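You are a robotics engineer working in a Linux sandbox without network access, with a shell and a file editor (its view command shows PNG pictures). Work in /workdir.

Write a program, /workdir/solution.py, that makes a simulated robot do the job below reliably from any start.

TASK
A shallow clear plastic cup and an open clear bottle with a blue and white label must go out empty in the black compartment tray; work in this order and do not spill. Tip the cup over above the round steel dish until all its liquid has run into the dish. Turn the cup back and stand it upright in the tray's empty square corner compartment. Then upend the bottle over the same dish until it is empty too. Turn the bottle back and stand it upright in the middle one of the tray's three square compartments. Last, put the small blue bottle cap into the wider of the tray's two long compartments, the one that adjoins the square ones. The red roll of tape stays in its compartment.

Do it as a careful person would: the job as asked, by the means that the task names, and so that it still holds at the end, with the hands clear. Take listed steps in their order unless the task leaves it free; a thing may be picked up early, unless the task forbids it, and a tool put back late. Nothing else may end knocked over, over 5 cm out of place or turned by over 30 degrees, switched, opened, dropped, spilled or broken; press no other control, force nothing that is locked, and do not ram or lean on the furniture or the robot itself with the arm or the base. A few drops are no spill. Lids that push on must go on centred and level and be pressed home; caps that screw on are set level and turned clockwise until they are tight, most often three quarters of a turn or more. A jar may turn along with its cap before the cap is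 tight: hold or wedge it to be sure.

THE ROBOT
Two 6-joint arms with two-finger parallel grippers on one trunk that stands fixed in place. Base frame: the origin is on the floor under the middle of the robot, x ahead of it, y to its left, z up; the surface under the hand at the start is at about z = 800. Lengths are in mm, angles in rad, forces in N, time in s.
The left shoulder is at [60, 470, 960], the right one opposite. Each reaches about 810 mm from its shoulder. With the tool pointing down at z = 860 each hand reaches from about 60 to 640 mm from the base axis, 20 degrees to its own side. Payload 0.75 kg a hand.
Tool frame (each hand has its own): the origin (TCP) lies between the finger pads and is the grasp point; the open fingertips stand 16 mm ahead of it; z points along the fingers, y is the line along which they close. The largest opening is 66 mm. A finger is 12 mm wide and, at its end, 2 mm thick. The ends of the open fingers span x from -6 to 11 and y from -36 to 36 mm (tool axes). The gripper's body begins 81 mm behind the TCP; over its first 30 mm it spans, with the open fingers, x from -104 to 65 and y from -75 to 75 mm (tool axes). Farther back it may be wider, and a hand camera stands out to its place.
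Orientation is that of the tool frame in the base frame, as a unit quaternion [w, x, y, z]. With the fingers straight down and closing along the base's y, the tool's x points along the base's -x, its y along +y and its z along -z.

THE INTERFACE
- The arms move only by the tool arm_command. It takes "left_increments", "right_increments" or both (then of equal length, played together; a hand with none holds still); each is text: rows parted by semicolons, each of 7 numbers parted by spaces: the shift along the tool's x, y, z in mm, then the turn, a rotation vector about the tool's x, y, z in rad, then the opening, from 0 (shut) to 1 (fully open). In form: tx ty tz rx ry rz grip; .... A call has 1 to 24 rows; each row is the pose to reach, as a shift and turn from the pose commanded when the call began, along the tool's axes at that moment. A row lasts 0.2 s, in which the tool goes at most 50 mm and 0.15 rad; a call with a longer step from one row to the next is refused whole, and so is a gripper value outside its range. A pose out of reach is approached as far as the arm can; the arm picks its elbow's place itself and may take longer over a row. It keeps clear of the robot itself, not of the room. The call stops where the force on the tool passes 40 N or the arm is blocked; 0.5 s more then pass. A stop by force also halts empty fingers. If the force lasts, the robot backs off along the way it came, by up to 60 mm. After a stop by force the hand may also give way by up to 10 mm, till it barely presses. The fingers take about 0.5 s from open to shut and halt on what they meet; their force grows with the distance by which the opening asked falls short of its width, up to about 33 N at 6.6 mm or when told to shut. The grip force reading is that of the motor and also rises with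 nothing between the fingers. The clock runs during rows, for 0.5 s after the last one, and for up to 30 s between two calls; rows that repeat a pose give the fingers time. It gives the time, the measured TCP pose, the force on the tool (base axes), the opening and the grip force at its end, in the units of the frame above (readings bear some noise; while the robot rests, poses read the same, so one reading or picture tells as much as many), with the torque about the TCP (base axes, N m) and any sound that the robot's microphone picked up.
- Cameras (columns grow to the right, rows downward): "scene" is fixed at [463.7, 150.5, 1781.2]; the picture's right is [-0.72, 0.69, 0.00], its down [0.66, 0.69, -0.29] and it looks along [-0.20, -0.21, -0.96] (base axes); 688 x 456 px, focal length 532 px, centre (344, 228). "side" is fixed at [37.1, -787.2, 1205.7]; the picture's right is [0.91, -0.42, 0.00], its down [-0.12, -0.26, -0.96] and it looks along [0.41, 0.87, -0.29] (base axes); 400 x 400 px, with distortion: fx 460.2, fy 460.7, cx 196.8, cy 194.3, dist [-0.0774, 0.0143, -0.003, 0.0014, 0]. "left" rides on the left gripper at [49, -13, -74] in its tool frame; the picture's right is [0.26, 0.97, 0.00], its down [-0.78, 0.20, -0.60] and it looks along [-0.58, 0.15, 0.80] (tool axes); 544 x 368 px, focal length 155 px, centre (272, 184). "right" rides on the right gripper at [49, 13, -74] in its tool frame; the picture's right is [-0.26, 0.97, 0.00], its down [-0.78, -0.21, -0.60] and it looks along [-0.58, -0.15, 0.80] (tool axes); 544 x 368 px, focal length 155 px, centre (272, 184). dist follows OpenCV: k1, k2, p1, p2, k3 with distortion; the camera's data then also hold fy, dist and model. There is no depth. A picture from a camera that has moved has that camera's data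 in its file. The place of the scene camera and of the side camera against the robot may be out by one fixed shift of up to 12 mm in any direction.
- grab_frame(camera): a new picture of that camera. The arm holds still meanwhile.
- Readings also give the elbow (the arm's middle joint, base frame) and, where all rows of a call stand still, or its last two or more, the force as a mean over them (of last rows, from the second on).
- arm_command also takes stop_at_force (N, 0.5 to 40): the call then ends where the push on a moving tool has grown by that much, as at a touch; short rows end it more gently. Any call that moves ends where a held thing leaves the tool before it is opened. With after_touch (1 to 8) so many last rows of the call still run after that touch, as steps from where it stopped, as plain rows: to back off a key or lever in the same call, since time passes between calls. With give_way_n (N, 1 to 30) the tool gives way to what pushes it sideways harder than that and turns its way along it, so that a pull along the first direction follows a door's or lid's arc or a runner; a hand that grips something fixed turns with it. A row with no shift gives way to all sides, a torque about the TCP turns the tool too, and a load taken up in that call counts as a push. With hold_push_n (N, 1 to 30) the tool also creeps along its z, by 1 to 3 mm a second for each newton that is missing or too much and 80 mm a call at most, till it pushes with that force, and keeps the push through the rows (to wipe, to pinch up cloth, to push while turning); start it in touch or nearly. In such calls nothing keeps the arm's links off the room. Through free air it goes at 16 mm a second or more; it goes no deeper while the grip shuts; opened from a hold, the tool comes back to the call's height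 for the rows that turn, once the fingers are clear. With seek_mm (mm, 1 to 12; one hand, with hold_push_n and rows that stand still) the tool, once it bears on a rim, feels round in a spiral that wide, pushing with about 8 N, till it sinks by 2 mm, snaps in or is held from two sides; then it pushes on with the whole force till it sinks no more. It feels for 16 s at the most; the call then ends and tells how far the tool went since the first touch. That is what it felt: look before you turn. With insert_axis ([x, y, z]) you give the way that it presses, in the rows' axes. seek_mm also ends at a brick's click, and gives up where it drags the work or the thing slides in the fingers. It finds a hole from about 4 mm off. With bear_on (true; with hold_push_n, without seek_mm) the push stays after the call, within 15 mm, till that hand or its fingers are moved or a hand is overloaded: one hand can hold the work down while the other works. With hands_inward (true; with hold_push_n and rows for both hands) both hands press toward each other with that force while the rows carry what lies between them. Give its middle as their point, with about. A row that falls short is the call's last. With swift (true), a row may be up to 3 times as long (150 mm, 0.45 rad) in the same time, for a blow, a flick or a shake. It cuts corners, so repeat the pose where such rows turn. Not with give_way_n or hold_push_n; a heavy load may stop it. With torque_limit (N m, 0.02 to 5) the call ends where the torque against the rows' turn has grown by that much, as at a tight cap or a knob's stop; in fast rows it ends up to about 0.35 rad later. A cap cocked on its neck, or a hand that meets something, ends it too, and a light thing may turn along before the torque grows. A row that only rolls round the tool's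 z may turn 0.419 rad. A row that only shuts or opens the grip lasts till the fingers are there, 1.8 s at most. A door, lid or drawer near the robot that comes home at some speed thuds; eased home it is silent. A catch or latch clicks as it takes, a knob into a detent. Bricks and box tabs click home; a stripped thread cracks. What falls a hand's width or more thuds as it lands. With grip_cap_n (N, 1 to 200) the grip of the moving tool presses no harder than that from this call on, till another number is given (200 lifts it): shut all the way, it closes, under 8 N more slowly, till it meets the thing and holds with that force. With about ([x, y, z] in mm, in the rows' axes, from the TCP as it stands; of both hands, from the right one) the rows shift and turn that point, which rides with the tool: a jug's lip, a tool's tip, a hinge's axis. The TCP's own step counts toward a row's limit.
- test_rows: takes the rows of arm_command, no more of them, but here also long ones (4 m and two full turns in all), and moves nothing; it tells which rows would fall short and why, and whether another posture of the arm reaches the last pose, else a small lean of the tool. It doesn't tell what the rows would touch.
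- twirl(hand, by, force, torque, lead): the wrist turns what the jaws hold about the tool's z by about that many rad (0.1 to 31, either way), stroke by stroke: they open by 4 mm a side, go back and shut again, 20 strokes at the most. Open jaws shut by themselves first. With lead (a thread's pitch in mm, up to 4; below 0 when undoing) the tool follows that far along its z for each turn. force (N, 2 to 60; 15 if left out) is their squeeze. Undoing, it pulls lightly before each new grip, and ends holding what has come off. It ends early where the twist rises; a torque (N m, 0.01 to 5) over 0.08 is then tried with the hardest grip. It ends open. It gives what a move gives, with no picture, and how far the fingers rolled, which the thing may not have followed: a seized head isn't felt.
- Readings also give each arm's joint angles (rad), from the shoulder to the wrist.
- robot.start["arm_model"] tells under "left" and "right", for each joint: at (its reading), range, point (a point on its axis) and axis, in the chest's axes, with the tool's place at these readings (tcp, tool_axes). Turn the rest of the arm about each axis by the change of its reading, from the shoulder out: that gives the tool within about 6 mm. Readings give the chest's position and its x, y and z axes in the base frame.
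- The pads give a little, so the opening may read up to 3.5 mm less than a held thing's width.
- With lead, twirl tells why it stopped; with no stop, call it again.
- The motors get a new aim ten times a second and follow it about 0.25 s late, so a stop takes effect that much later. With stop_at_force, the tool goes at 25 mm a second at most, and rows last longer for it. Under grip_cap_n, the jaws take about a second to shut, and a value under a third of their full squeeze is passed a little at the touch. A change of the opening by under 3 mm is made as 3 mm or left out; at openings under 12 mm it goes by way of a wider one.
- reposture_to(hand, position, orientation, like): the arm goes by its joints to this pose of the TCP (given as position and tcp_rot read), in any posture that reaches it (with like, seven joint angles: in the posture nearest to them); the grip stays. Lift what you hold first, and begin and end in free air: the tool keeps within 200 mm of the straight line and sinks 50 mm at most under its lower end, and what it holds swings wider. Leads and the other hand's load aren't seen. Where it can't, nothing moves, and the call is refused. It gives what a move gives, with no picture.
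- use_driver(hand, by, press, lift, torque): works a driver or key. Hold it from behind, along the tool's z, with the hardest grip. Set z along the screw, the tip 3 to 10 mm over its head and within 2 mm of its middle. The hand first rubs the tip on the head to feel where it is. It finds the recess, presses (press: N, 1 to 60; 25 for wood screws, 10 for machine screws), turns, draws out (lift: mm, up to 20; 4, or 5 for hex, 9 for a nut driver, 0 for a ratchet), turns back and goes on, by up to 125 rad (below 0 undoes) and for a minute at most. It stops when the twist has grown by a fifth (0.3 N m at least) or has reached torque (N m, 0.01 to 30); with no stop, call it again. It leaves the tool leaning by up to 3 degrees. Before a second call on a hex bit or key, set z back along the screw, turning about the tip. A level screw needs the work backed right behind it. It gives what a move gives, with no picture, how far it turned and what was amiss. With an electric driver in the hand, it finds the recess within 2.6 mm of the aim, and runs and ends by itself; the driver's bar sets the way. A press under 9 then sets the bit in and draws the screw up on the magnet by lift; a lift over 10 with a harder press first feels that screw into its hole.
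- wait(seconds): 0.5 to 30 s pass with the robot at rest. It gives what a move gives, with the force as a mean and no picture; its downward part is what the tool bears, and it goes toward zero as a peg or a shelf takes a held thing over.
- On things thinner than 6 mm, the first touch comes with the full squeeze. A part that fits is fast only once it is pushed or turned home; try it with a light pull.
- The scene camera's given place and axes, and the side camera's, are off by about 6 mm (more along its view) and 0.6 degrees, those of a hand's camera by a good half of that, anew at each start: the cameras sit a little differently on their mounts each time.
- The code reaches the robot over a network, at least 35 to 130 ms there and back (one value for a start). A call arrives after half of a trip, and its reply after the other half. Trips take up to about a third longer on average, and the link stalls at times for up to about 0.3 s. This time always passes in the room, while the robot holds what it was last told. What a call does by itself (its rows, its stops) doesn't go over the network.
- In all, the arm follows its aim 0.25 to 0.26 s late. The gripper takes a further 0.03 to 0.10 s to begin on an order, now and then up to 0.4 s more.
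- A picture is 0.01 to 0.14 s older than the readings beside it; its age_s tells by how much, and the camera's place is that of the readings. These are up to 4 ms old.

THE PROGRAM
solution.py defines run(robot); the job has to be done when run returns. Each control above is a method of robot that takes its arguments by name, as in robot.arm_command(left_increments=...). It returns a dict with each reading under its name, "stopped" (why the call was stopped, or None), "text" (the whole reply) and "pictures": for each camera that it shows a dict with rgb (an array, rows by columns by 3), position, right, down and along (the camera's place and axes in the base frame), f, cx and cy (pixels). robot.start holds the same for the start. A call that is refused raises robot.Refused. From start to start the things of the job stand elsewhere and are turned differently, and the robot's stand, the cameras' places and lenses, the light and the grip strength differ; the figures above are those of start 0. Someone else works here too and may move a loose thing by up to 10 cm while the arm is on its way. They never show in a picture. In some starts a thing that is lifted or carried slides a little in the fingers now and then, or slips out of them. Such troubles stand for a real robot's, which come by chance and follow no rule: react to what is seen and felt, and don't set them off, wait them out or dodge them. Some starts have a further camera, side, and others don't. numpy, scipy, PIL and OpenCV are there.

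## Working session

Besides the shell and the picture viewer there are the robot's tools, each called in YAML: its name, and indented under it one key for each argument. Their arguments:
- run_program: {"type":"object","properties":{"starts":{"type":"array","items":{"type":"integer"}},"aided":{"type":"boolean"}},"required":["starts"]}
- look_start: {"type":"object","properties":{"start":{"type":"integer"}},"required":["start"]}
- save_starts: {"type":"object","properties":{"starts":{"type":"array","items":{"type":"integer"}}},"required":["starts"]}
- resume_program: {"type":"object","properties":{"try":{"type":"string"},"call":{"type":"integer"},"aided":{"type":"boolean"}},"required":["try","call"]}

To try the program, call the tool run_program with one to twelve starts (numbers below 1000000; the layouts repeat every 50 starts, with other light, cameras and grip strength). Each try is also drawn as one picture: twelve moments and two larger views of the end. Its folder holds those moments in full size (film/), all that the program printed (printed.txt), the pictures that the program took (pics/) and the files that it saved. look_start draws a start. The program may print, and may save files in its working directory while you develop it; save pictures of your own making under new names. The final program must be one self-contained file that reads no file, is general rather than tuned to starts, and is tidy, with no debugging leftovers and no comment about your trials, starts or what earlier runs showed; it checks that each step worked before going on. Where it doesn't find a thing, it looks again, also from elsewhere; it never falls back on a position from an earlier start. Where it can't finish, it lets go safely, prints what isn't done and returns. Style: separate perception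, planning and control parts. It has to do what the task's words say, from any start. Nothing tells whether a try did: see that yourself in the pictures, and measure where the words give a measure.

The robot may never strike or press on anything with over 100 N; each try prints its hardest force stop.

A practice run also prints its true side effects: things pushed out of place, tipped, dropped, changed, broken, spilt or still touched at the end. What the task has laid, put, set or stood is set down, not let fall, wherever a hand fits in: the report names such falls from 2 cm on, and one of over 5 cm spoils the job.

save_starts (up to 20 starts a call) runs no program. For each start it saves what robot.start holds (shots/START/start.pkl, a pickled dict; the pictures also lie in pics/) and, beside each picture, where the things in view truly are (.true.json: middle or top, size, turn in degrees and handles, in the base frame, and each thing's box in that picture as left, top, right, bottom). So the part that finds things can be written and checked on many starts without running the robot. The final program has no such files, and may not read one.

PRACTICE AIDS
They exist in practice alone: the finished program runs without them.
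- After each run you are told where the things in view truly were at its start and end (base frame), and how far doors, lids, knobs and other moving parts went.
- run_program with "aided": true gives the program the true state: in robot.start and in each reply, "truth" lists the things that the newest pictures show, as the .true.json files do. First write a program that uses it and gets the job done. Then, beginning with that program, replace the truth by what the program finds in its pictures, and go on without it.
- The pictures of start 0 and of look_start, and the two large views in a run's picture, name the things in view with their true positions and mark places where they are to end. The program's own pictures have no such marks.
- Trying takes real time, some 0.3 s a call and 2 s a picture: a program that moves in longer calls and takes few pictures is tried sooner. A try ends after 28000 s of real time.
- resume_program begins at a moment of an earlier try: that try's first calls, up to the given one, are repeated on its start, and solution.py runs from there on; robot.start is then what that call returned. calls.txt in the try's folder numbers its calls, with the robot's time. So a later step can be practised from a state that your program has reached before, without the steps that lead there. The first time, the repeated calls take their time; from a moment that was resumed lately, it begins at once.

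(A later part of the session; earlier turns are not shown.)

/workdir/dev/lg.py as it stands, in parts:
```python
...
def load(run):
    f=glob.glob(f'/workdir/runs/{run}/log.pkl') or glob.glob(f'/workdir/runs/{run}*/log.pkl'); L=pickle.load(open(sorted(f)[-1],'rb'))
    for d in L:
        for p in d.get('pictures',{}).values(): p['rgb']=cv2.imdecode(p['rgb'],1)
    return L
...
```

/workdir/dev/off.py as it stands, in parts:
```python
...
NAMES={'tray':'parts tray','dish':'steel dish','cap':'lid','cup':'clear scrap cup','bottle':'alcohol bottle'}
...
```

```bash
cd /workdir/dev; export OMP_NUM_THREADS=1 OPENBLAS_NUM_THREADS=1; python lg.py 015_start8 166 192; python - <<'E'
from lg import *
L=load('015_start8')
for i in range(170,192):
    d=L[i]
    if d['call'] in('arm_command','reposture_to'):
        print(i,d['t'],d['left_position'],d['left_finger_gap'],d['left_gripper_force'],d['left_wrist_force'],d['left_joint angles'], len(d['kw'].get('left_increments','').split(';')), [ (t['centre']) for t in d['truth'] if 'bottle' in t['name'] and 'cap' not in t['name']])
E
```

```text
166 left  tray 0.96/23 cup 0.67/15[ 1 -1 1] bottle 0.68/84[ 1 2 -1] cap 1.00/26[ 1 2 -1] dish 0.83/6[1 1 1] 0.94
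167   t285 l [0.5 0.6 0.3] [ 3  1  0  7  0 -4] F13 g65.9
168 left  tray 1.00/21 bottle 0.69/68[ 0 1 -1] cap 1.00/24[ 1 2 -1] 0.69
169   t286 l [0.6 0.1 1. ] [ 2  1  1  4  2 -2] F6 g65.9
171 ## gripped bottle 51.5
172 left  tray 1.00/22 bottle 0.80/61[ 0 3 -1] cap 1.00/24[ 1 2 -1] 
173 ## INJ slide (0, 0, 22)
175   t293 l [-0.2  0.6  2.1] [ 0  6 -3 -3  1  5] F13 g63.5
177   t296 l [ 0.6  0.7 -0.9] [ 0 -2  1 -9 -1  8] F12 g51.7
178 left  tray 1.00/21 cap 1.00/15[ 1 2 -1] 
179 ## retry bottle 0.27 0.27
180 ## amiss bottle 0.27/60
181 scene  tray 0.98/62 cup 1.00/48[ 1 -1 1] bottle 0.80/69[ 1 2 22] cap 1.00/24[ 1 2 -1] dish 0.77/56[1 1 1] 
182 STOP stopped in row 6 (left hand): the held thing left the tool; the commanded pose is now the measured one
183 ## TROUBLE the left arm was stopped: stopped in row 6 (left hand): the held thing left the tool; the commanded pose is now the measured one
185 scene  tray 0.98/62 cup 1.00/48[ 1 -1 1] bottle 0.55/29[-6 0 -1] cap 1.00/24[ 1 2 -1] dish 0.79/56[1 1 1] 
187   t310 l [ 0.6 -1.6  8.7] [-1  9  6  0  8 -2] F10 g65.9
188   t311 l [ 0.1 -1.   7.1] [ -2   9   4 -15   4  17] F5 g65.9
189 left  tray 1.00/16 0.86
191 ## TROUBLE the left arm didn't get to its aim
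170 288.5 [461.4, 167.4, 886.9] 51.5 19.7 [0.6, -1.5, 0.0] [0.632, 0.363, 0.0, 2.232, -0.059, -0.632, 0.07] 7 [[463.0, 181.0, 874.0]]
174 291.1 [461.5, 167.3, 887.2] 63.5 0.0 [0.8, -1.3, -2.5] [0.632, 0.361, 0.0, 2.232, -0.059, -0.632, 0.07] 5 [[463.0, 181.0, 874.0]]
175 292.8 [461.5, 168.6, 911.6] 63.5 0.0 [3.4, -3.4, -11.9] [0.632, 0.288, 0.0, 2.231, -0.058, -0.562, 0.068] 5 [[463.0, 181.0, 874.0]]
176 294.9 [461.5, 168.7, 911.9] 51.7 19.7 [1.9, -0.2, 0.0] [0.632, 0.288, 0.0, 2.231, -0.054, -0.56, 0.066] 7 [[464.0, 182.0, 874.0]]
177 296.1 [461.8, 168.7, 915.5] 51.7 20.0 [-0.1, 1.3, -12.2] [0.632, 0.274, 0.0, 2.225, -0.054, -0.534, 0.066] 3 [[464.0, 182.0, 878.0]]
182 302.7 [424.8, 121.4, 944.5] 17.3 19.6 [-3.1, 2.2, -1.0] [0.733, 0.201, 0.0, 2.203, -0.171, -0.45, 0.101] 14 [[426.0, 140.0, 875.0]]
184 303.5 [424.8, 121.3, 944.7] 17.3 19.6 [2.2, -2.6, -7.5] [0.733, 0.201, 0.0, 2.203, -0.171, -0.45, 0.101] 1 [[427.0, 139.0, 875.0]]
186 307.4 [425.4, 120.8, 946.6] 65.9 0.1 [4.2, -4.4, -5.9] [0.733, 0.199, 0.0, 2.201, -0.171, -0.454, 0.101] 7 [[428.0, 143.0, 874.0]]
187 310.1 [427.0, 120.4, 1020.8] 65.9 0.1 [1.5, -1.5, -10.2] [0.737, 0.037, 0.0, 2.124, -0.264, -0.241, 0.206] 10 [[428.0, 143.0, 874.0]]
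188 311.3 [426.4, 120.8, 1019.7] 65.9 0.0 [0.6, -1.8, 4.3] [0.737, 0.037, 0.0, 2.126, -0.265, -0.237, 0.202] 3 [[428.0, 143.0, 874.0]]
190 314.1 [387.6, 168.2, 1080.0] 65.9 0.1 [10.8, -8.9, -1.7] [0.744, -0.258, 0.0, 2.211, -0.119, -0.009, 0.082] 23 [[428.0, 143.0, 874.0]]
```

```bash
cd /workdir; cat src/p4_find.py src/p5_eyes.py
```

```text
# ======================================================================================
# Perception: finding things anywhere on the bench
# ======================================================================================

WORK_AREA = np.array([[170.0, -450], [690, 560]])
Sighting = namedtuple("Sighting", "frame quality")


def template(name, eye, full=False):
    """The edges of a thing that stands on the bench, with those of its liquid."""
    edges = EDGES[name](eye)
    if full:
        level = POOLS[name][1] * Z
        edges = edges + [edge._replace(points=edge.points + level) for edge in EDGES[name + " pool"](eye - level)]
    return [edge for edge in edges if len(edge.points)]


def template_scores(picture, edges, views, blur):
    """Mean strength of the edges at each of these poses in the camera's frame."""
    total, count = 0, 0
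    for edge in edges:
        pixels, normals, scales = picture.trace(edge, views)
        strengths = picture.strength(edge.cue, pixels, normals, scales, blur) * picture.holds(pixels)
        total = total + np.clip(strengths, -0.5, 1).sum(-1)
        count = count + picture.may_show(edge.cue, pixels, normals, blur).sum(-1)
    return total / np.maximum(count, 20)


def tone_scores(picture, name, views):
    """The share of the thing's telling colours that shows at each of these poses."""
    shares = np.ones(len(views))
    for level, channel, low, high in TONES.get(name, ()):
        values = picture.sample(channel, picture.pixels(apply(views, ring(*level, None).points)), 0.7)
        shares *= np.minimum(1.1 * np.mean((values > low) & (values < high), -1), 1) ** 2
    return shares


def square_grid(half, step):
    line = np.arange(-half + step / 2, half, step)
    return np.stack(np.meshgrid(line, line, [0]), -1).reshape(-1, 3)


def sightings(estimate, picture, name, full=False, height=0.0, count=4):
    """The places on the bench that look most like a round thing, the best first."""
    camera = estimate.relative(picture.camera + " camera", "bench")
    view, found = inverse(camera), []

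    def best_near(centre, half, step, blur):
        places = centre + square_grid(half, step)
        views = view @ pose(places)
        scores = template_scores(picture, template(name, camera[:3, 3] - centre, full), views, blur)
        scores *= tone_scores(picture, name, views)
        return Sighting(pose(places[scores.argmax()]), scores.max())

    for x, y in itertools.product(*(np.arange(low + 24, high + 24, 48) for low, high in WORK_AREA.T)):
        centre = apply(view, np.array([[x, y, height]]))[0]
        if centre[2] > 30 and picture.holds(picture.pixels(centre), -30):
            found.append(best_near(np.array([x, y, height]), 24, 4, 1.2))
    found.sort(key=lambda sighting: -sighting.quality)
    found = [best_near(sighting.frame[:3, 3], 4, 0.8, 0.7) for sighting in found[:count]]
    return sorted(found, key=lambda sighting: -sighting.quality)


def tray_sighting(estimate, picture):
    """The tray, found by swinging it round the roll of tape, and the end of it that holds the tape."""
    camera = estimate.relative(picture.camera + " camera", "bench")
    best, best_end = Sighting(None, -1), 0
    for tape, end in itertools.product(sightings(estimate, picture, "tape", height=TRAY_FLOOR, count=2), (-1, 1)):
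        for heading in np.arange(0, 2 * np.pi, 0.2):
            swings = pose(tape.frame[:3, 3] - TRAY_FLOOR * Z, about(Z, heading + np.linspace(0, 0.18, 10)))
            frames = swings @ pose([-SQUARES_X, -end * SQUARE_PITCH, 0])
            edges = template("tray", (inverse(frames[5]) @ camera)[:3, 3])
            scores = (template_scores(picture, edges, inverse(camera) @ frames, 1.5) + tape.quality) / 2
            if scores.max() > best.quality:
                best, best_end = Sighting(frames[scores.argmax()], scores.max()), end
    return best, best_end


def bare_spots(estimate, picture, radius=45):
    """Places (base frame) round which the picture shows nothing but the bench's pale top."""
    spots = np.array([[x, y, 0] for x, y in itertools.product(*(np.arange(*span, 20) for span in WORK_AREA.T))])
    disc = np.array([point for point in square_grid(radius, 4) if np.linalg.norm(point) < radius])
    pixels = picture.pixels(apply(estimate.relative("bench", picture.camera + " camera"), spots[:, None] + disc))
    light = picture.sample(LIGHT, pixels, 1.0)
    bare = picture.holds(pixels).all(1) & (light.min(1) > np.maximum(0.55, 0.7 * light.max(1)))
    return apply(estimate.frame("bench"), spots[bare])


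# ======================================================================================
# Perception: looking
# ======================================================================================

THINGS = ("tray", "cup", "bottle", "cap", "dish")
# A thing is found at this quality; it is seen where at least this share of so many edge points fits.
Proof = namedtuple("Proof", "quality share count")
PROOFS = {"tray": Proof(0.6, 0.6, 12), "cup": Proof(0.55, 0.55, 15), "bottle": Proof(0.53, 0.38, 20),
          "cap": Proof(0.6, 0.55, 6), "dish": Proof(0.58, 0.5, 12)}


# A fit, the things that it proves, those that don't show as they should, and of these the ones in full view.
Fit = namedtuple("Fit", "match seen amiss missed")


class Eyes:
    """Takes pictures and keeps the estimate up to date with them."""

    def __init__(self, robot):
        self.robot, self.estimate = robot, Estimate(robot.start)
        self.tape_end = 0               # which end of the tray holds the tape
        self.full = set(POOLS)          # the things that hold liquid
        self.lost = set(THINGS)         # those to be searched for
        self.calibrated = set()         # the hands whose cameras have been set right

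    def picture(self, camera):
        """A new picture. A hand's camera is first set right by the open fingers that it shows."""
        estimate = self.estimate
        picture = Picture(camera, self.robot.grab_frame(camera=camera)["pictures"][camera])
        estimate.age_play()
        for name in THINGS:
            if estimate.stands(name) or name == estimate.held_by(camera):
                self.allow_move(name, 1)
        if camera in HANDS and camera not in self.calibrated and self.fingers_free(camera):
            match = Matcher(estimate, picture, [camera]).match()
            if match.shares[camera] > 0.8:
                estimate.adopt(match)
                self.calibrated.add(camera)
        return picture

    def fingers_free(self, hand):
        return self.estimate.gaps[hand] > 25 and not self.estimate.held_by(hand)

    def allow_move(self, name, amount):
        """The thing may have been pushed, or have slid in the fingers."""
        parent = self.estimate.parents.get(name)
        if parent == "grip":
            self.estimate.loosen("grip", np.sqrt(amount) * np.array([1.2, 0.3, 1, 0.015, 0.04, 0]))
        elif parent:
            settle = np.array([0.15, 0.007, 0.007]) * (parent == "tray" and name != "cap")
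            self.estimate.loosen(name, amount * np.array([0.25, 0.25, *settle, 0.001 * (name == "tray")]))

    def put(self, name, frame, spread=15):
        """Note that a thing stands at about this pose in the bench's frame, on the bench or in the tray."""
        estimate = self.estimate
        in_tray = estimate.relative("bench", "tray") @ frame if name != "tray" and estimate.stands("tray") else None
        if in_tray is not None and np.all(np.abs(in_tray[:2, 3]) < TRAY[:2]):
            settle = np.array([3, 0.08, 0.08, 0]) * (name != "cap")
            estimate.attach(name, "tray", pose([*in_tray[:2, 3], TRAY_FLOOR]), [spread, spread, *settle])
        else:
            estimate.attach(name, "bench", frame, [spread, spread, 0.3, 0, 0, 0.03 * (name == "tray")])
        if name == "tray":
            estimate.attach("tape", name, pose([SQUARES_X, self.tape_end * SQUARE_PITCH, TRAY_FLOOR]), [2, 2, 0, 0, 0, 0])
        if name in POOLS and name in self.full:
            estimate.attach(name + " pool", name, pose(POOLS[name][1] * Z), [0, 0, 2.5, 0, 0, 0])

    def set_down(self, name, spread):
        """Note that the thing has come to stand about under where it was last seen, and may have pushed the tray."""
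        self.put(name, pose(self.estimate.relative(name, "bench")[:3, 3] * [1, 1, 0]), spread)
        self.allow_move("tray", 8)

    def take(self, name, hand, thing):
        """Note that a hand holds the thing, at about this pose in the tool frame. Its spin doesn't matter."""
        grip = pose(rotation=thing[:3, :3])
        self.estimate.attach("grip", hand, grip, [2.5, 1, 2, 0.05, 0.05, 0])
        self.estimate.attach(name, "grip", inverse(grip) @ thing, np.zeros(6))
        self.estimate.forget(name + " pool")
        self.lost.discard(name)

    def search(self, picture, name):
        """Look for a thing all over the bench, and note its place if it is found."""
        if name == "tray":
            sighting, end = tray_sighting(self.estimate, picture)
        else:
            found = sightings(self.estimate, picture, name, name in self.full)
            sighting, end = found[0] if found else Sighting(None, 0), self.tape_end
        note("search", name, picture.camera, sighting.quality, sighting.frame[:2, 3] if sighting.quality > 0 else "")
        if sighting.quality > PROOFS[name].quality:
            self.tape_end = end
            self.put(name, sighting.frame)

    def match(self, picture, things=THINGS):
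        names = [name for name in EDGES if PART_OF.get(name, name) in things and name in self.estimate.bases]
        if picture.camera in self.calibrated and self.fingers_free(picture.camera):
            names.append(picture.camera)
        match = Matcher(self.estimate, picture, names).match()
        amiss = {name for name in things if match.shares.get(name, 1) < PROOFS[name].share}
        in_view = {name for name in things if match.counts.get(name, 0) >= PROOFS[name].count}
        return Fit(match, in_view - amiss, amiss, in_view & amiss)

    def refit(self, picture, fit, name, search):
        """The fit with one thing tried nearby, or with `search` anywhere, if it then shows."""
        estimate, before = self.estimate, self.estimate.snapshot()
        if search:
            self.search(picture, name)
        elif estimate.stands(name) or picture.camera in HANDS:
            self.allow_move(name, 25)
        elif fit.match.counts[name] >= 25:
            # The hand's camera tells how a thing is held; a good view from above tells where the hand is.
            estimate.loosen(estimate.parents["grip"], 0.7 * estimate.OFFSET_SPREAD)
        refit = self.match(picture)
        note("retry", name, fit.match.shares.get(name, 0), refit.match.shares.get(name, 0))
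        if name in refit.seen:
            if picture.camera == "scene" and not search: note("loosened", name, fit.match.shares[name], refit.match.shares[name])
            return refit
        estimate.restore(before)
        return fit

    def fit(self, picture, wanted=(), search=False):
        """Fit the estimate to the things that the picture shows, and tell which those are.

        Wanted things that don't show where they should are tried nearby, and with `search` anywhere.
        The camera above shows things so plainly that any standing thing which it misses counts as lost.
        """
        estimate, fit, above = self.estimate, self.match(picture), picture.camera == "scene"
        for name in THINGS:
            if name in fit.amiss and (name in wanted or above and name in fit.missed - self.lost):
                fit = self.refit(picture, fit, name, search=False)
            if search and name in wanted and name in (fit.amiss | self.lost) - fit.seen and not estimate.is_held(name):
                fit = self.refit(picture, fit, name, search=True)
        self.lost = self.lost - fit.seen | {name for name in fit.missed if above and estimate.stands(name)}
        if fit.amiss:
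            note("amiss", *["%s %.2f/%d" % (name, fit.match.shares[name], fit.match.counts[name]) for name in fit.amiss])
            fit = self.match(picture, set(THINGS) - fit.amiss)
        estimate.adopt(fit.match)
        logged(self, picture, fit.match)
        return fit.seen

    def look(self, camera, wanted=(), search=False):
        return self.fit(self.picture(camera), wanted, search)
```

```bash
cd /workdir; cat src/p6_plan.py
```

```text
# ======================================================================================
# Planning
# ======================================================================================

def ball_ring(radius, height, size):
    return np.c_[ring(radius, height, None, 8).points, np.full(8, size)]


# The things as upright posts (radius, height) to keep clear of, and as balls while they are held.
POSTS = {"cup": [(40, 34)], "bottle": [(28, 108), (20, 124), (14, 148)], "dish": [(45, 36)], "cap": [(14, 16)]}
BODIES = {"cup": np.r_[ball_ring(33, 26, 8), ball_ring(24, 7, 7)],
          "bottle": np.r_[ball_ring(20, 8, 8), balls_along(30 * Z, 97 * Z, 28, 4), balls_along(124 * Z, 138 * Z, 13, 2)],
          "cap": ball_ring(7, 8, 8)}
TRAY_BOX, PLINTH_BOX = np.array([85, 120, 35]), np.array([195, 700, 845])
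IDLE_ARM_BALLS = (balls_along(0 * X, FOREARM * X, 60, 4), balls_along(-110 * Z, -25 * Z, [110, 65], 2))
SAFE_CLEARANCE, LEAST_CLEARANCE = 25.0, 6.0

# The posture of an idle arm, and those from which a hand's camera looks down on the bench.
PARK = np.array([0, -0.3, 1.7, 0, 1.5, 0])
LOOKOUTS = np.array([[0.2, 0.1, 1.4, 0, 1.9, 0], [0.7, 0.25, 1.2, 0, 1.9, 0], [1.0, 0.45, 0.95, 0, 1.9, 0]])

# A grip: the thing's pose in the tool frame, the stations of the approach in the thing's frame, and the jaws' opening.
Grip = namedtuple("Grip", "name thing approach gap")
Choice = namedtuple("Choice", "cost joints tool")


class Obstacles:
    """What one arm has to keep clear of, as flat-topped posts and boxes."""

    def __init__(self, estimate, hand, other_joints=PARK):
        self.hand = hand
        names, posts = ["bench"], [(0, 0, 1e4, estimate.frame("bench")[2, 3])]
        for name, shape in POSTS.items():
            if estimate.stands(name):
                x, y, z = estimate.frame(name)[:3, 3]
                names += [name] * len(shape)
                posts += [(x, y, radius, z + height) for radius, height in shape]
        for frame, balls in zip(arm_frames(other_hand(hand), other_joints)[1:], IDLE_ARM_BALLS):
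            names += ["arm"] * len(balls)
            posts += [(x, y, radius, z + radius) for x, y, z, radius in moved_balls(frame, balls)]
        self.posts, self.boxes = np.array(posts), [(np.eye(4), PLINTH_BOX)]
        self.tray = estimate.frame("tray") if estimate.stands("tray") else None
        if self.tray is not None:
            self.boxes.append((self.tray, TRAY_BOX))
        self.names = np.array(names + ["plinth", "tray"][:len(self.boxes)])
        self.tops = np.r_[self.posts[:, 3], [frame[2, 3] + box[2] for frame, box in self.boxes]]

    def without(self, name):
        rest = copy.copy(self)
        rest.tops = np.where(self.names == name, 0, self.tops)
        return rest

    def gaps(self, balls):
        """Level distances from the balls' centres to the obstacles."""
        gaps = [np.hypot(balls[..., :1] - self.posts[:, 0], balls[..., 1:2] - self.posts[:, 1]) - self.posts[:, 2]]
        for frame, box in self.boxes:
            outside = np.abs((balls[..., :2] - frame[:2, 3]) @ frame[:2, :2]) - box[:2]
            gaps.append(np.linalg.norm(np.maximum(outside, 0), axis=-1, keepdims=True))
        return np.maximum(np.concatenate(gaps, -1), 0)

    def clearance(self, balls, but=()):
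        above, gaps = balls[..., 2:3] - self.tops, self.gaps(balls)
        distances = np.where(gaps > 0, np.hypot(gaps, np.maximum(above, 0)), above) - balls[..., 3:]
        return distances[..., ~np.isin(self.names, but)].min((-1, -2))

    def lift(self, balls, margin):
        """How far the balls have to rise to be clear by the margin."""
        room = (balls[..., 3:] + margin) ** 2 - self.gaps(balls) ** 2
        return np.where(room > 0, self.tops + np.sqrt(np.abs(room)) - balls[..., 2:3], -np.inf).max((-1, -2))

    def arm_clearance(self, joints, tip_balls, but=()):
        """The clearance of the whole arm. What is at its tip (tool frame) may touch the obstacles in `but`."""
        arm = arm_balls(self.hand, joints)[..., len(UPPER_ARM_BALLS):, :]
        return np.minimum(self.clearance(arm), self.clearance(moved_balls(forward(self.hand, joints), tip_balls), but))


def tip_balls(gap, name=None, thing=None):
    """The fingers, with what they hold."""
    return finger_balls(gap) if name is None else np.r_[finger_balls(gap), moved_balls(thing, BODIES[name])]


def posture_cost(joints):
    """Postures near a joint's limit, or with a rolled forearm, cost more."""
    room = np.minimum(joints - JOINT_LOW, JOINT_HIGH - joints)
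    return np.sum(np.maximum(1 - room / 0.3, 0) ** 2, -1) + 0.3 * joints[..., 3] ** 2 + 0.03 * joints[..., 5] ** 2


def clearance_cost(clearance):
    return np.where(clearance < LEAST_CLEARANCE, np.inf, 3 * np.maximum(1 - clearance / SAFE_CLEARANCE, 0) ** 2)


def solve_paths(hand, tools):
    """Joint angles along each row of tool poses, and which rows the arm can follow."""
    joints = [solve(hand, tools[:, 0])]
    for k in range(1, tools.shape[1]):
        joints.append(solve(hand, tools[:, k], joints[-1]))
    joints = np.stack(joints, 1)
    return joints, in_range(joints).all(1) & (np.abs(np.diff(joints, axis=1)).max((1, 2)) < 0.7)


def cheapest(obstacles, tools, tips, but, extra=0.0, precise=False):
    """Of rows of tool poses, the one that the arm follows best. Precise moves want a bent wrist."""
    joints, possible = solve_paths(obstacles.hand, tools)
    extra = extra + precise * 0.5 * np.maximum(1 - np.abs(joints[..., 4]).min(1) / 0.3, 0) ** 2
    costs = np.where(possible, posture_cost(joints).max(1) + extra, np.inf)
    for batch in np.array_split(np.argsort(costs)[:possible.sum()], 1 + possible.sum() // 100):
        if len(batch):
            costs[batch] += clearance_cost(obstacles.arm_clearance(joints[batch], tips, but).min(1))
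    best = costs.argmin()
    return Choice(costs[best], joints[best], tools[best])


ALL_ROUND = np.radians(np.arange(-180, 180, 2))


def spun(feet, spins):
    return pose(feet, about(Z, spins))


CUP_SLOPE, CUP_PINCH = np.radians(14), np.array([36.5, 29])
PAD_MIDDLE, FINGERTIP = np.array([3.0, 0, 6]), np.array([5.0, 0, 17.5])


def grips(name):
    """The ways to hold a thing. In each the tool heads along the thing's x."""
    if name == "cup":
        for side, pitch in itertools.product((1, -1), np.radians([40, 47, 55, 63])):
            lean = about(X, -side * CUP_SLOPE)
            axes = lean @ tool_axes(0, pitch)
            tool = pose(side * CUP_PINCH[0] * Y + CUP_PINCH[1] * Z - axes @ PAD_MIDDLE, axes)
            yield Grip((name, side, pitch), inverse(tool), np.array([[-45, 0, 55], [0, 0, 32], [0, 0, 0]]) @ lean.T, 32.0)
    elif name == "bottle":
        for pitch in np.radians([12, 17, 23]):
            axes = tool_axes(0, pitch)
            yield Grip((name, pitch), inverse(pose(85 * Z + axes @ [-2, 0, 5], axes)), np.outer([-75, -42, 0], X), FULL_GAP)
    else:
        for pitch in np.radians([98, 90, 82, 74, 67, 60]):
            axes = tool_axes(0, pitch)
            yield Grip((name, pitch), inverse(pose(8 * Z - axes @ [4, 0, 11], axes)), np.array([[-20, 0, 60], [0, 0, 30], [0, 0, 0]]), 54.0)


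# The fingers press from this height above the cup's floor, and aim this far below it: the soft arm limits the force.
PRESS_FROM, PRESS_BEYOND = 12.0, 6.0


def presses():
    """The ways to bring the shut fingers just above the cup's floor."""
    for pitch in np.radians([90, 80, 70, 62]):
        axes = tool_axes(0, pitch)
        tool = pose([25 * np.cos(pitch), 0, PRESS_FROM] - axes @ FINGERTIP, axes)
        yield Grip(("press", pitch), inverse(tool), np.array([[-20, 0, 70], [0, 0, 35], [0, 0, 0]]), 0.0)


WIDTHS = {"cup": 3.2, "bottle": 51.0, "cap": 25.0}
RELEASE_GAPS = {"cup": 13.0, "bottle": FULL_GAP, "cap": 36.0}


def finger_lifts(tools, gap, index):
    """How far tool poses (tray frame) have to rise for the fingers to reach into none but this compartment."""
    fingers = apply(tools, finger_points(gap))
    return np.where(compartment(fingers, 1.0) == index, 0, TRAY_TOP + 1 - fingers[..., 2]).max(-1).clip(0)


def plan_pick(obstacles, name, frame, grip):
    """From which side to take a thing at this pose: the postures at the stations of the approach."""
    tools = frame @ spun(np.zeros(3), ALL_ROUND)[:, None] @ pose(grip.approach) @ inverse(grip.thing)
    touched, costs, to_tray = (name, "bench"), 0.0, inverse(obstacles.tray)
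    index = compartment((to_tray @ frame)[:3, 3], -3)
    if index >= 0:
        lifts = finger_lifts(to_tray @ tools[:, -1], grip.gap, index)
        touched, costs = (*touched, "tray"), np.where(lifts < 6, (lifts / 3) ** 2, np.inf)
    return cheapest(obstacles, tools, tip_balls(grip.gap), touched, costs, precise=True)


def goal_compartment(name, tape_end):
    return {"cup": 1 - tape_end, "bottle": 1, "cap": 3}[name]


def tray_goals(name, tray, tape_end, thing):
    """The poses in which a held thing may be let go in its compartment, and their costs.

    Each is as low as the opening fingers can get between the walls.
    """
    index = goal_compartment(name, tape_end)
    foot = np.r_[OPENINGS[index].mean(0), TRAY_FLOOR]
    if name == "cap":
        goals = np.array([spun(foot + [0, y, CAP[0, 0] * abs(lean)], spin) @ pose(rotation=about(Y, lean))
                          for lean in (0, -0.11, 0.11, -0.22, 0.22, 0.32) for y in range(-72, 73, 12) for spin in (0, np.pi)])
    else:
        goals = spun(foot + ([2, 0, 0] if name == "bottle" else [2, 2 * tape_end, 0]), ALL_ROUND)
    lifts = finger_lifts(goals @ inverse(thing), RELEASE_GAPS[name], index)
    low = lifts < max(MOST_DROP, lifts.min() + 2)
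    return (tray @ shifted(goals, lifts[:, None] * Z))[low], (2 * tilt(goals) + (lifts / 12) ** 2)[low]


def bench_goals(spots):
    goals = spun(spots[:, None], ALL_ROUND[::4]).reshape(-1, 4, 4)
    return goals, np.zeros(len(goals))


def in_compartment(name, place, tape_end):
    """Whether a thing at this pose in the tray's frame stands upright where it belongs."""
    inside = compartment(place[:3, 3], 0.6 * POSTS[name][0][0]) == goal_compartment(name, tape_end)
    return bool(inside and place[2, 3] < TRAY_FLOOR + 8 and tilt(place) < 0.2)


HOVER, MOST_DROP = 46.0, 16.0


def plan_place(obstacles, name, goals, costs, thing):
    """How to set a held thing down: the postures above the goal, halfway and at the goal."""
    if not len(goals):
        return Choice(np.inf, None, None)
    tools = pose(np.array([1, 0.5, 0])[:, None] * HOVER * Z) @ goals[:, None] @ inverse(thing)
    return cheapest(obstacles, tools, finger_balls(RELEASE_GAPS[name]), ("tray", "bench"), costs, precise=True)


# For pouring: the mouth (radius, height), how far past the dish's middle its lip is held, and the tilts at
# which the liquid may begin to run and has run out. From the cup it also runs back along the wall's outside.
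Pour = namedtuple("Pour", "mouth lead runs_from runs_to")
POURS = {"cup": Pour((39.5, 33), 9.0, np.radians(25), np.radians(85)),
         "bottle": Pour((10.5, 148), -14.0, np.radians(85), np.radians(135))}
FULL_TILTS = {"cup": np.radians([115, 103]), "bottle": np.radians([150, 138])}
POUR_SPEEDS = {"cup": 0.8, "bottle": 0.3}
POUR_STEPS = 16


def pour_orientations(thing, full_tilt):
    """Rows of tool orientations that tip the held thing from upright to the full tilt."""
    upright, axis = thing[:3, :3].T, thing[:3, 2]
    pitch, roll = np.arcsin(-upright[2, 2]), np.arctan2(upright[2, 1], -upright[2, 0])
    rolls, shares, rows = np.linspace(0, np.pi, 181), np.linspace(0.05, 1, POUR_STEPS), []
    for end_pitch, way in itertools.product(np.radians(np.arange(-8, 57, 8)), (1, -1)):
        enough = (tool_axes(0, end_pitch, roll + way * rolls) @ axis)[:, 2] < np.cos(full_tilt)
        for swing, dip in itertools.product((-0.6, -0.3, 0, 0.3, 0.6), (0, 0.3)) if enough.any() else ():
            rows.append(tool_axes(swing * (shares - 0.5), pitch + shares * (end_pitch - pitch) + dip * np.sin(np.pi * shares),
                                  roll + shares * way * rolls[enough.argmax()]))
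    return np.array(rows).reshape(-1, POUR_STEPS, 3, 3)


def pour_choice(obstacles, name, dish, thing, full_tilt):
    (radius, height), lead, runs_from, runs_to = POURS[name]
    headings = heading_to(obstacles.hand, dish) + np.radians(np.arange(-90, 91, 15))
    axes = (about(Z, headings)[:, None, None] @ pour_orientations(thing, full_tilt)).reshape(-1, POUR_STEPS, 3, 3)
    held = pose(rotation=axes) @ thing
    up, tilts = held[..., :3, 2], tilt(held)
    ahead = unit(up * [1, 1, 0])
    lips = held[..., :3, 3] + height * up + radius * (up[..., 2:] * ahead - np.sin(tilts)[..., None] * Z)
    tools = pose(dish + (POSTS["dish"][0][1] + 12) * Z + lead * ahead - lips, axes)
    fit = (np.all((tilts < runs_from) | (np.linalg.norm(lips, axis=-1) > 50), 1)
           & in_range(solve(obstacles.hand, shifted(tools, 30 * Z)), 0.25).all(1))
    if not fit.any():
        return Choice(np.inf, None, None)
    tools, runs, tips = tools[fit], ((tilts > runs_from) & (tilts < runs_to))[fit], tip_balls(WIDTHS[name], name, thing)
    lifts = np.array([np.maximum(obstacles.lift(moved_balls(row, GRIPPER_BALLS), 18),
                                 obstacles.lift(moved_balls(row, tips), 11)) for row in tools]).clip(0)
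    steps = np.abs(np.subtract.outer(*[np.arange(POUR_STEPS)] * 2))
    lifts = (lifts[:, None] - 12 * steps).max(-1)
    return cheapest(obstacles, shifted(tools, lifts[..., None] * Z), tips, ("dish",), ((lifts * runs).max(1) / 30) ** 2)


def plan_pour(obstacles, name, dish, thing):
    """A way of tipping that keeps the lip low over the dish, and the fingers out of the stream."""
    choices = [pour_choice(obstacles, name, dish, thing, full_tilt) for full_tilt in FULL_TILTS[name]]
    return min((choice._replace(cost=choice.cost + k) for k, choice in enumerate(choices)), key=lambda choice: choice.cost)


def levelled(hand, paths, axis):
    """The paths, with the wrist turned so that the held thing's lean changes evenly from end to end."""
    probes, paths = np.r_[np.zeros((1, 6)), 1e-3 * np.eye(6)[3:]], paths.copy()
    for _ in range(3):
        leans = (forward(hand, paths[..., None, :] + probes)[..., :3, :3] @ axis)[..., :2]
        slopes = (leans[..., 1:, :] - leans[..., :1, :]) / 1e-3
        miss = leans[..., 0, :] - np.linspace(leans[:, 0, 0], leans[:, -1, 0], paths.shape[1], axis=1)
        square = np.swapaxes(slopes, -1, -2) @ slopes + 0.03 * np.eye(2)
        paths[..., 3:] -= (slopes @ np.linalg.solve(square, miss[..., None]))[..., 0]
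    return paths


def plan_transit(obstacles, start, goal, tips, axis=None):
    """A clear path between two postures, if need be up and over. `axis` (tool frame) is to stay upright."""
    hand = obstacles.hand

    def corners(joints):
        tool = forward(hand, joints)
        inward = unit((SHOULDER[hand] - tool[:3, 3]) * [1, 1, 0])
        return [joints] + [reach(hand, shifted(tool, up * Z + back * inward), joints)
                           for up, back in ((30, 0), (70, 0), (120, 0), (180, 0), (60, 60), (130, 60), (40, -60))]

    paths = np.array([np.r_[np.linspace(start, a, 7)[:-1], np.linspace(a, b, 30), np.linspace(b, goal, 7)[1:]]
                      for a, b in itertools.product(corners(start), corners(goal))])
    if axis is not None:
        paths = levelled(hand, paths, axis)
    tools = forward(hand, paths)
    clearances = obstacles.arm_clearance(paths, tips)
    from_start, from_goal = (apart(tools, tools[:, k, None])[0] for k in (0, -1))
    wanted = np.minimum(np.minimum(clearances[:, :1] + 0.25 * from_start, clearances[:, -1:] + 0.25 * from_goal), 35)
    short = (wanted - clearances).max(1)
    unsafe = ((clearances < np.minimum(wanted - 4, 10)).any(1) | ~in_range(paths[:, 1:-1], 0.1).all(1))
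    if axis is not None:
        leans = np.arccos((tools[..., :3, :3] @ axis)[..., 2].clip(-1, 1))
        unsafe |= leans.max(1) > leans[:, [0, -1]].max(1) + 0.12
    costs = np.where(unsafe, np.inf, apart(tools[:, 1:], tools[:, :-1])[0].sum(1) + 20 * short)
    if np.isinf(costs.min()):
        raise Trouble("no clear way for the %s arm" % hand)
    return paths[costs.argmin()]


Option = namedtuple("Option", "cost obstacles grip")


def placing_options(estimate, name, goals):
    """The hands and grips with which a thing can be set down at one of goals(thing)."""
    options = []
    for hand, grip in itertools.product(HANDS, grips(name)):
        obstacles = Obstacles(estimate, hand).without(name)
        options.append(Option(plan_place(obstacles, name, *goals(grip.thing), grip.thing).cost, obstacles, grip))
    return [option for option in options if np.isfinite(option.cost)]


def with_pick(options, name, frame):
    options = [option._replace(cost=option.cost + plan_pick(option.obstacles, name, frame, option.grip).cost)
               for option in options]
    return [option for option in options if np.isfinite(option.cost)]


def with_pour(options, name, dish):
    options = [option._replace(cost=option.cost + plan_pour(option.obstacles, name, dish, option.grip.thing).cost)
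               for option in options]
    return [option for option in options if np.isfinite(option.cost)]


def tray_options(estimate, name, tape_end):
    return placing_options(estimate, name, lambda thing: tray_goals(name, estimate.frame("tray"), tape_end, thing))


def roomy_spots(estimate, name, spots):
    """Of these spots on the bench, those with room for the thing and the fingers round it."""
    balls = np.c_[spots + 20 * Z, np.zeros(len(spots))][:, None]
    return spots[Obstacles(estimate, HANDS[0]).without(name).clearance(balls, ("bench",)) > POSTS[name][0][0] + 30]


def stopovers(estimate, name, tape_end, spots):
    """Spots near the middle between the arms from which some hand can easily take the thing to the tray."""
    spots, options = roomy_spots(estimate, name, spots), tray_options(estimate, name, tape_end)
    farther = np.max([np.linalg.norm(spots - SHOULDER[hand], axis=1) for hand in HANDS], 0)
    spots = spots[np.argsort(farther)][:48:2]
    costs = np.array([min((option.cost for option in with_pick(options, name, pose(spot))), default=np.inf) for spot in spots])
    return spots[costs < costs.min(initial=np.inf) + 1.5]


def choose_grip(estimate, name, tape_end, full, spots, failures):
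    """The hand and grip that best suit a thing. If neither hand can do it all, those that get it to a stopover.

    A hand and grip that have failed count for less.
    """
    frame = estimate.frame(name)

    def pouring(options):
        return with_pour(options, name, estimate.frame("dish")[:3, 3]) if full else options

    options = pouring(with_pick(tray_options(estimate, name, tape_end), name, frame))
    if not options:
        goals = bench_goals(stopovers(estimate, name, tape_end, spots))
        options = with_pick(placing_options(estimate, name, lambda thing: goals), name, frame)
        options = pouring(options) or options
    if not options:
        raise Trouble("neither hand can bring the %s to the tray" % name)
    best = min(options, key=lambda option: option.cost + failures.count((option.obstacles.hand, option.grip.name)))
    return best.obstacles.hand, best.grip


def choose_press(estimate, failures):
    """The hand and its orientation for pressing the cup home."""
    def cost(hand, press):
        plan = plan_pick(Obstacles(estimate, hand), "cup", estimate.frame("cup"), press)
        return plan.cost + 2 * np.cos(press.name[1]) + failures.count((hand, press.name))
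    return min(itertools.product(HANDS, presses()), key=lambda option: cost(*option))


def aside_posture(obstacles, joints, tips):
    """A little back and up, so that the cameras see what lay under the hand."""
    tool, swerves = forward(obstacles.hand, joints), np.linspace(-1.2, 1.2, 5)
    shifts = 30 * Z - 90 * flat(np.arctan2(tool[1, 2], tool[0, 2]) + swerves)
    postures = np.array([reach(obstacles.hand, shifted(tool, shift), joints) for shift in shifts])
    costs = posture_cost(postures) + clearance_cost(obstacles.arm_clearance(postures, tips)) + np.abs(swerves)
    costs[~in_range(postures, 0.05)] = np.inf
    return postures[costs.argmin()] if np.isfinite(costs.min()) else joints


def waiting_posture(hand, thing):
    """Out of the cameras' way, with the held thing upright."""
    wrist = apply(forward(hand, PARK), -WRIST_TO_TCP * Z[None])[0] + 60 * X
    axes = about(Z, ALL_ROUND) @ thing[:3, :3].T
    joints = solve(hand, pose(wrist + WRIST_TO_TCP * axes[:, :, 2], axes))
    return joints[np.where(in_range(joints), posture_cost(joints), np.inf).argmin()]
```

```bash
cd /workdir/dev; export OMP_NUM_THREADS=1 OPENBLAS_NUM_THREADS=1; python - <<'E'
from lg import *
L=load('015_start5')
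for i in range(108,124):
    d=L[i]
    if 'truth' in d:
        print(i,d['call'],d.get('t'),d.get('right_position'),d.get('right_finger_gap'),d.get('right_gripper_force'),[ (t['centre'],t['size']) for t in d['truth'] if t['name']==NAMES['bottle']])
print(L[116]['kw'])
E
cat ../runs/015_start5/calls.txt | sed -n 85,100p; ls ../runs/015_start5; ls ../runs | head -80 | tr '\n' ' '
```

```text
108 arm_command 176.7 [268.3, 17.1, 886.7] 65.9 0.2 [([258.0, 16.0, 874.0], [56.0, 56.0, 148.0])]
109 arm_command 177.9 [269.5, 16.4, 884.2] 65.9 0.1 [([258.0, 16.0, 874.0], [56.0, 56.0, 148.0])]
110 arm_command 179.9 [269.7, 16.5, 884.5] 51.6 21.8 [([258.0, 16.0, 874.0], [56.0, 56.0, 148.0])]
112 grab_frame None None None None [([258.0, 16.0, 874.0], [56.0, 56.0, 148.0])]
114 arm_command 182.7 [269.0, 15.7, 913.3] 51.6 22.2 [([258.0, 15.0, 903.0], [56.0, 56.0, 148.0])]
115 grab_frame None None None None [([258.0, 15.0, 903.0], [56.0, 56.0, 148.0])]
116 arm_command 187.6 [273.7, 14.5, 947.1] 21.1 22.4 [([265.0, 29.0, 875.0], [56.0, 56.0, 148.0])]
118 arm_command 188.4 [272.6, 14.7, 947.3] 21.1 21.7 [([264.0, 29.0, 875.0], [56.0, 56.0, 148.0])]
119 grab_frame None None None None [([264.0, 29.0, 875.0], [56.0, 56.0, 148.0])]
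120 arm_command 191.3 [271.6, 15.5, 948.4] 65.9 0.1 [([264.0, 30.0, 874.0], [56.0, 56.0, 148.0])]
121 arm_command 194.6 [272.1, 16.4, 1026.3] 65.9 0.1 [([264.0, 30.0, 874.0], [56.0, 56.0, 148.0])]
122 arm_command 195.9 [270.1, 16.7, 1024.9] 65.9 0.0 [([264.0, 30.0, 874.0], [56.0, 56.0, 148.0])]
123 arm_command 197.3 [269.5, 16.9, 1019.2] 65.9 0.0 [([264.0, 30.0, 874.0], [56.0, 56.0, 148.0])]
{'right_increments': '-9.56382 0.09793 -1.96638 0.00056 -0.00551 0.00117 0.00000; -17.64321 2.08100 -4.94817 -0.00052 -0.00677 0.00687 0.00000; -27.33485 2.63477 -9.09293 0.00263 -0.00850 0.01553 0.00000; -22.38864 -1.45936 -13.54522 0.02369 0.00587 0.02396 0.00000; -21.64816 -7.76105 -15.19247 0.05328 0.00374 0.04306 0.00000; -20.59279 -14.76075 -17.28825 0.08666 0.00157 0.06493 0.00000; -19.18380 -22.37678 -19.87603 0.12310 -0.00053 0.08906 0.00000; -17.41484 -30.31079 -22.91401 0.16131 -0.00240 0.11461 0.00000; -15.33588 -38.22909 -26.29805 0.19980 -0.00391 0.14055 0.00000; -13.04338 -45.80696 -29.87196 0.23708 -0.00501 0.16579 0.00000; -11.83834 -52.77798 -33.43243 0.27129 -0.01151 0.18857 0.00000; -9.52852 -58.98363 -36.84330 0.30266 -0.01189 0.20957 0.00000; -7.39875 -64.23786 -39.91861 0.32963 -0.01198 0.22760 0.00000; -5.53369 -68.54076 -42.56996 0.35204 -0.01189 0.24255 0.00000; -3.95176 -72.00615 -44.79524 0.37031 -0.01172 0.25473 0.00000; -2.93244 -74.93155 -46.70188 0.38567 -0.01320 0.26446 0.00000; 3.47994 -76.17811 -43.50733 0.39076 0.00012 0.30089 0.00000; 3.47994 -76.17811 -43.50733 0.39076 0.00012 0.30089 0.00000'}
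85 176.7 s arm_command
86 177.9 s arm_command
87 179.9 s arm_command
88 180.0 s grab_frame
89 182.7 s arm_command
90 182.7 s grab_frame
91 187.6 s arm_command
92 188.4 s arm_command
93 188.5 s grab_frame
94 191.3 s arm_command
95 194.6 s arm_command
96 195.9 s arm_command
97 197.3 s arm_command
98 197.4 s grab_frame
99 203.6 s arm_command
100 205.6 s arm_command
calls.txt
film
film.png
log.pkl
pics
printed.txt
solution.py
003_start0 004_start0 004_start4 004_start6 005_start6 006_start4 007_start4 008_start0 008_start1 008_start3 009_start2 009_start3 009_start5 009_start6 010_start10 010_start11 010_start12 010_start13 010_start2 010_start7 010_start8 010_start9 011_start14 011_start15 011_start16 011_start17 011_start18 011_start19 011_start20 011_start21 011_start22 011_start23 012_start124 012_start125 012_start126 012_start127 012_start128 012_start129 012_start130 012_start131 012_start132 012_start133 013_start10 013_start126 013_start127 013_start129 013_start130 013_start132 013_start17 013_start20 014_start0 014_start1 014_start2 014_start3 014_start4 014_start7 015_start2 015_start5 015_start6 015_start8 015_start9 
```

```bash
cd /workdir/dev; export OMP_NUM_THREADS=1 OPENBLAS_NUM_THREADS=1; python lg.py 015_start5 246 262 | cut -c1-170; python lg.py 015_start9 424 434| cut -c1-170;  python lg.py 015_start6 28 44| cut -c1-170; cat sh.py; python sh.py 1 015_start5:252 015_start9:427
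```

```text
246 ## errand cap right 67.0
247 right  0.89
249   t443 r [ 36.9 -42.7 -24.2] [ 82 -28 -25  54  12  98] F6 g65.9
250 scene  tray 0.91/32[-3 -3 2] cup 1.00/48[-1 -3 1] cap 1.00/7[-2 -4 0] 
251 ## retry dish 0.45 0.45
252 ## amiss dish 0.45/49 bottle 0.27/15
253 right  cap 1.00/8[-2 -4 0] 0.78
254 ## amiss dish 0.40/15
255 ## TROUBLE the dish has been moved
257 scene  tray 0.94/33[-3 -3 2] cup 1.00/48[-1 -3 1] bottle 0.70/56[-1 -5 0] cap 0.96/24[-2 -4 0] 
258 ## retry dish 0.41 0.43
259 ## search dish scene 0.52 [350.8 -52.4]
260 ## retry dish 0.41 0.41
261 ## amiss dish 0.41/49
262   t450 r [ 42.6 -39.3  -2.4] [ 82 -34  44  57  -1  96] F9 g65.9
424 right  0.97
425 ## retry cap 0.42 0.52
426 ## amiss cap 0.42/31
427 scene  tray 0.93/40 bottle 0.72/32[ 3 1 -4] 
428 ## retry dish 0.17 0.25
429 ## amiss dish 0.17/12
430 ## TROUBLE the dish has been moved
432 scene  tray 0.93/40 bottle 0.81/31[ 3 1 -4] 
433 ## retry dish 0.25 0.25
434 ## search dish scene 0.46 [ 653.2 -318. ]
28 left  cup 0.88/59[ 6 -2 1] bottle 0.49/59[5 0 0] 0.94
29   t47 l [-0.4  0.5 -0.1] [ 1  0 -1  0  0  0] F6 g31.9
31 ## gripped cup 3.4
32 ## INJ shift tray -12 10
33 left  cup 0.89/46[ 5 -1 -2] 
34   t51 l [ 0.9 -0.1  0.3] [0 2 1 0 4 1] F10 g3.4
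35 left  cup 0.69/36[ 6 -1 -2] 
36 ## TROUBLE no clear way for the left arm
38 scene  tray 1.00/62 cup 0.86/57[ 5 -1 -2] bottle 0.56/68[6 1 0] cap 1.00/24[ 4 -1 0] dish 0.93/46[3 0 0] 
39 ## retry tray 0.16 1.0
40 ## loosened tray 0.16 1.0
41   t57 l [-1.3  0.4 -1.8] [ 0 -2 -5  2  1  3] F9 g3.4
44   t70 l [ 1.7 -0.9 -3.4] [ 0 -7  0 -5  1  6] F9 g3.0
from lg import *
def ov(d,z=1.,gamma=.7):
    c,p=list(d['pictures'].items())[0]; e=est(d['post']); m=Matcher(e,Picture(c,p),[n for n in EDGES if n in e.bases])
    im=cv2.resize(np.uint8(255*(p['rgb']/255.)**gamma),None,fx=z,fy=z,interpolation=cv2.INTER_CUBIC); views=m.views(e.mean)
    for name,edge in m.tracks:
        u,n,s=m.picture.trace(edge,views[name]); st=m.picture.any_strength(edge.cue,u,n,s)
        for q,a in zip(u,st): cv2.circle(im,tuple(((q+.5)*z-.5).round().astype(int).tolist()),2 if z>1.9 else 1,(0,255,0) if a>.35 else (255,0,255),-1)
    return im
if __name__=='__main__':
    ims=[]; z=float(sys.argv[1])
    for a in sys.argv[2:]:
        r,ix=a.split(':'); L=pickle.load(open(f'/tmp/rp_{r[1:]}.pkl','rb')) if r[0]=='r' else load(r)
        for i in map(int,ix.split(',')):
            im=ov(L[i],z); cv2.putText(im,f'{r[-2:]} {i}',(3,16),0,.6,(255,0,0),2); ims.append(im)
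    mont(ims,min(len(ims),int(1700/ims[0].shape[1])))Traceback (most recent call last):
  File "/workdir/dev/sh.py", line 14, in <module>
    im=ov(L[i],z); cv2.putText(im,f'{r[-2:]} {i}',(3,16),0,.6,(255,0,0),2); ims.append(im)
  File "/workdir/dev/sh.py", line 3, in ov
    c,p=list(d['pictures'].items())[0]; e=est(d['post']); m=Matcher(e,Picture(c,p),[n for n in EDGES if n in e.bases])
             ~^^^^^^^^^^^^
KeyError: 'pictures'
```

```bash
cd /workdir/dev; export OMP_NUM_THREADS=1 OPENBLAS_NUM_THREADS=1; python sh.py 1.2 015_start5:250,257 015_start9:427,432
```

```text
(no output)
```

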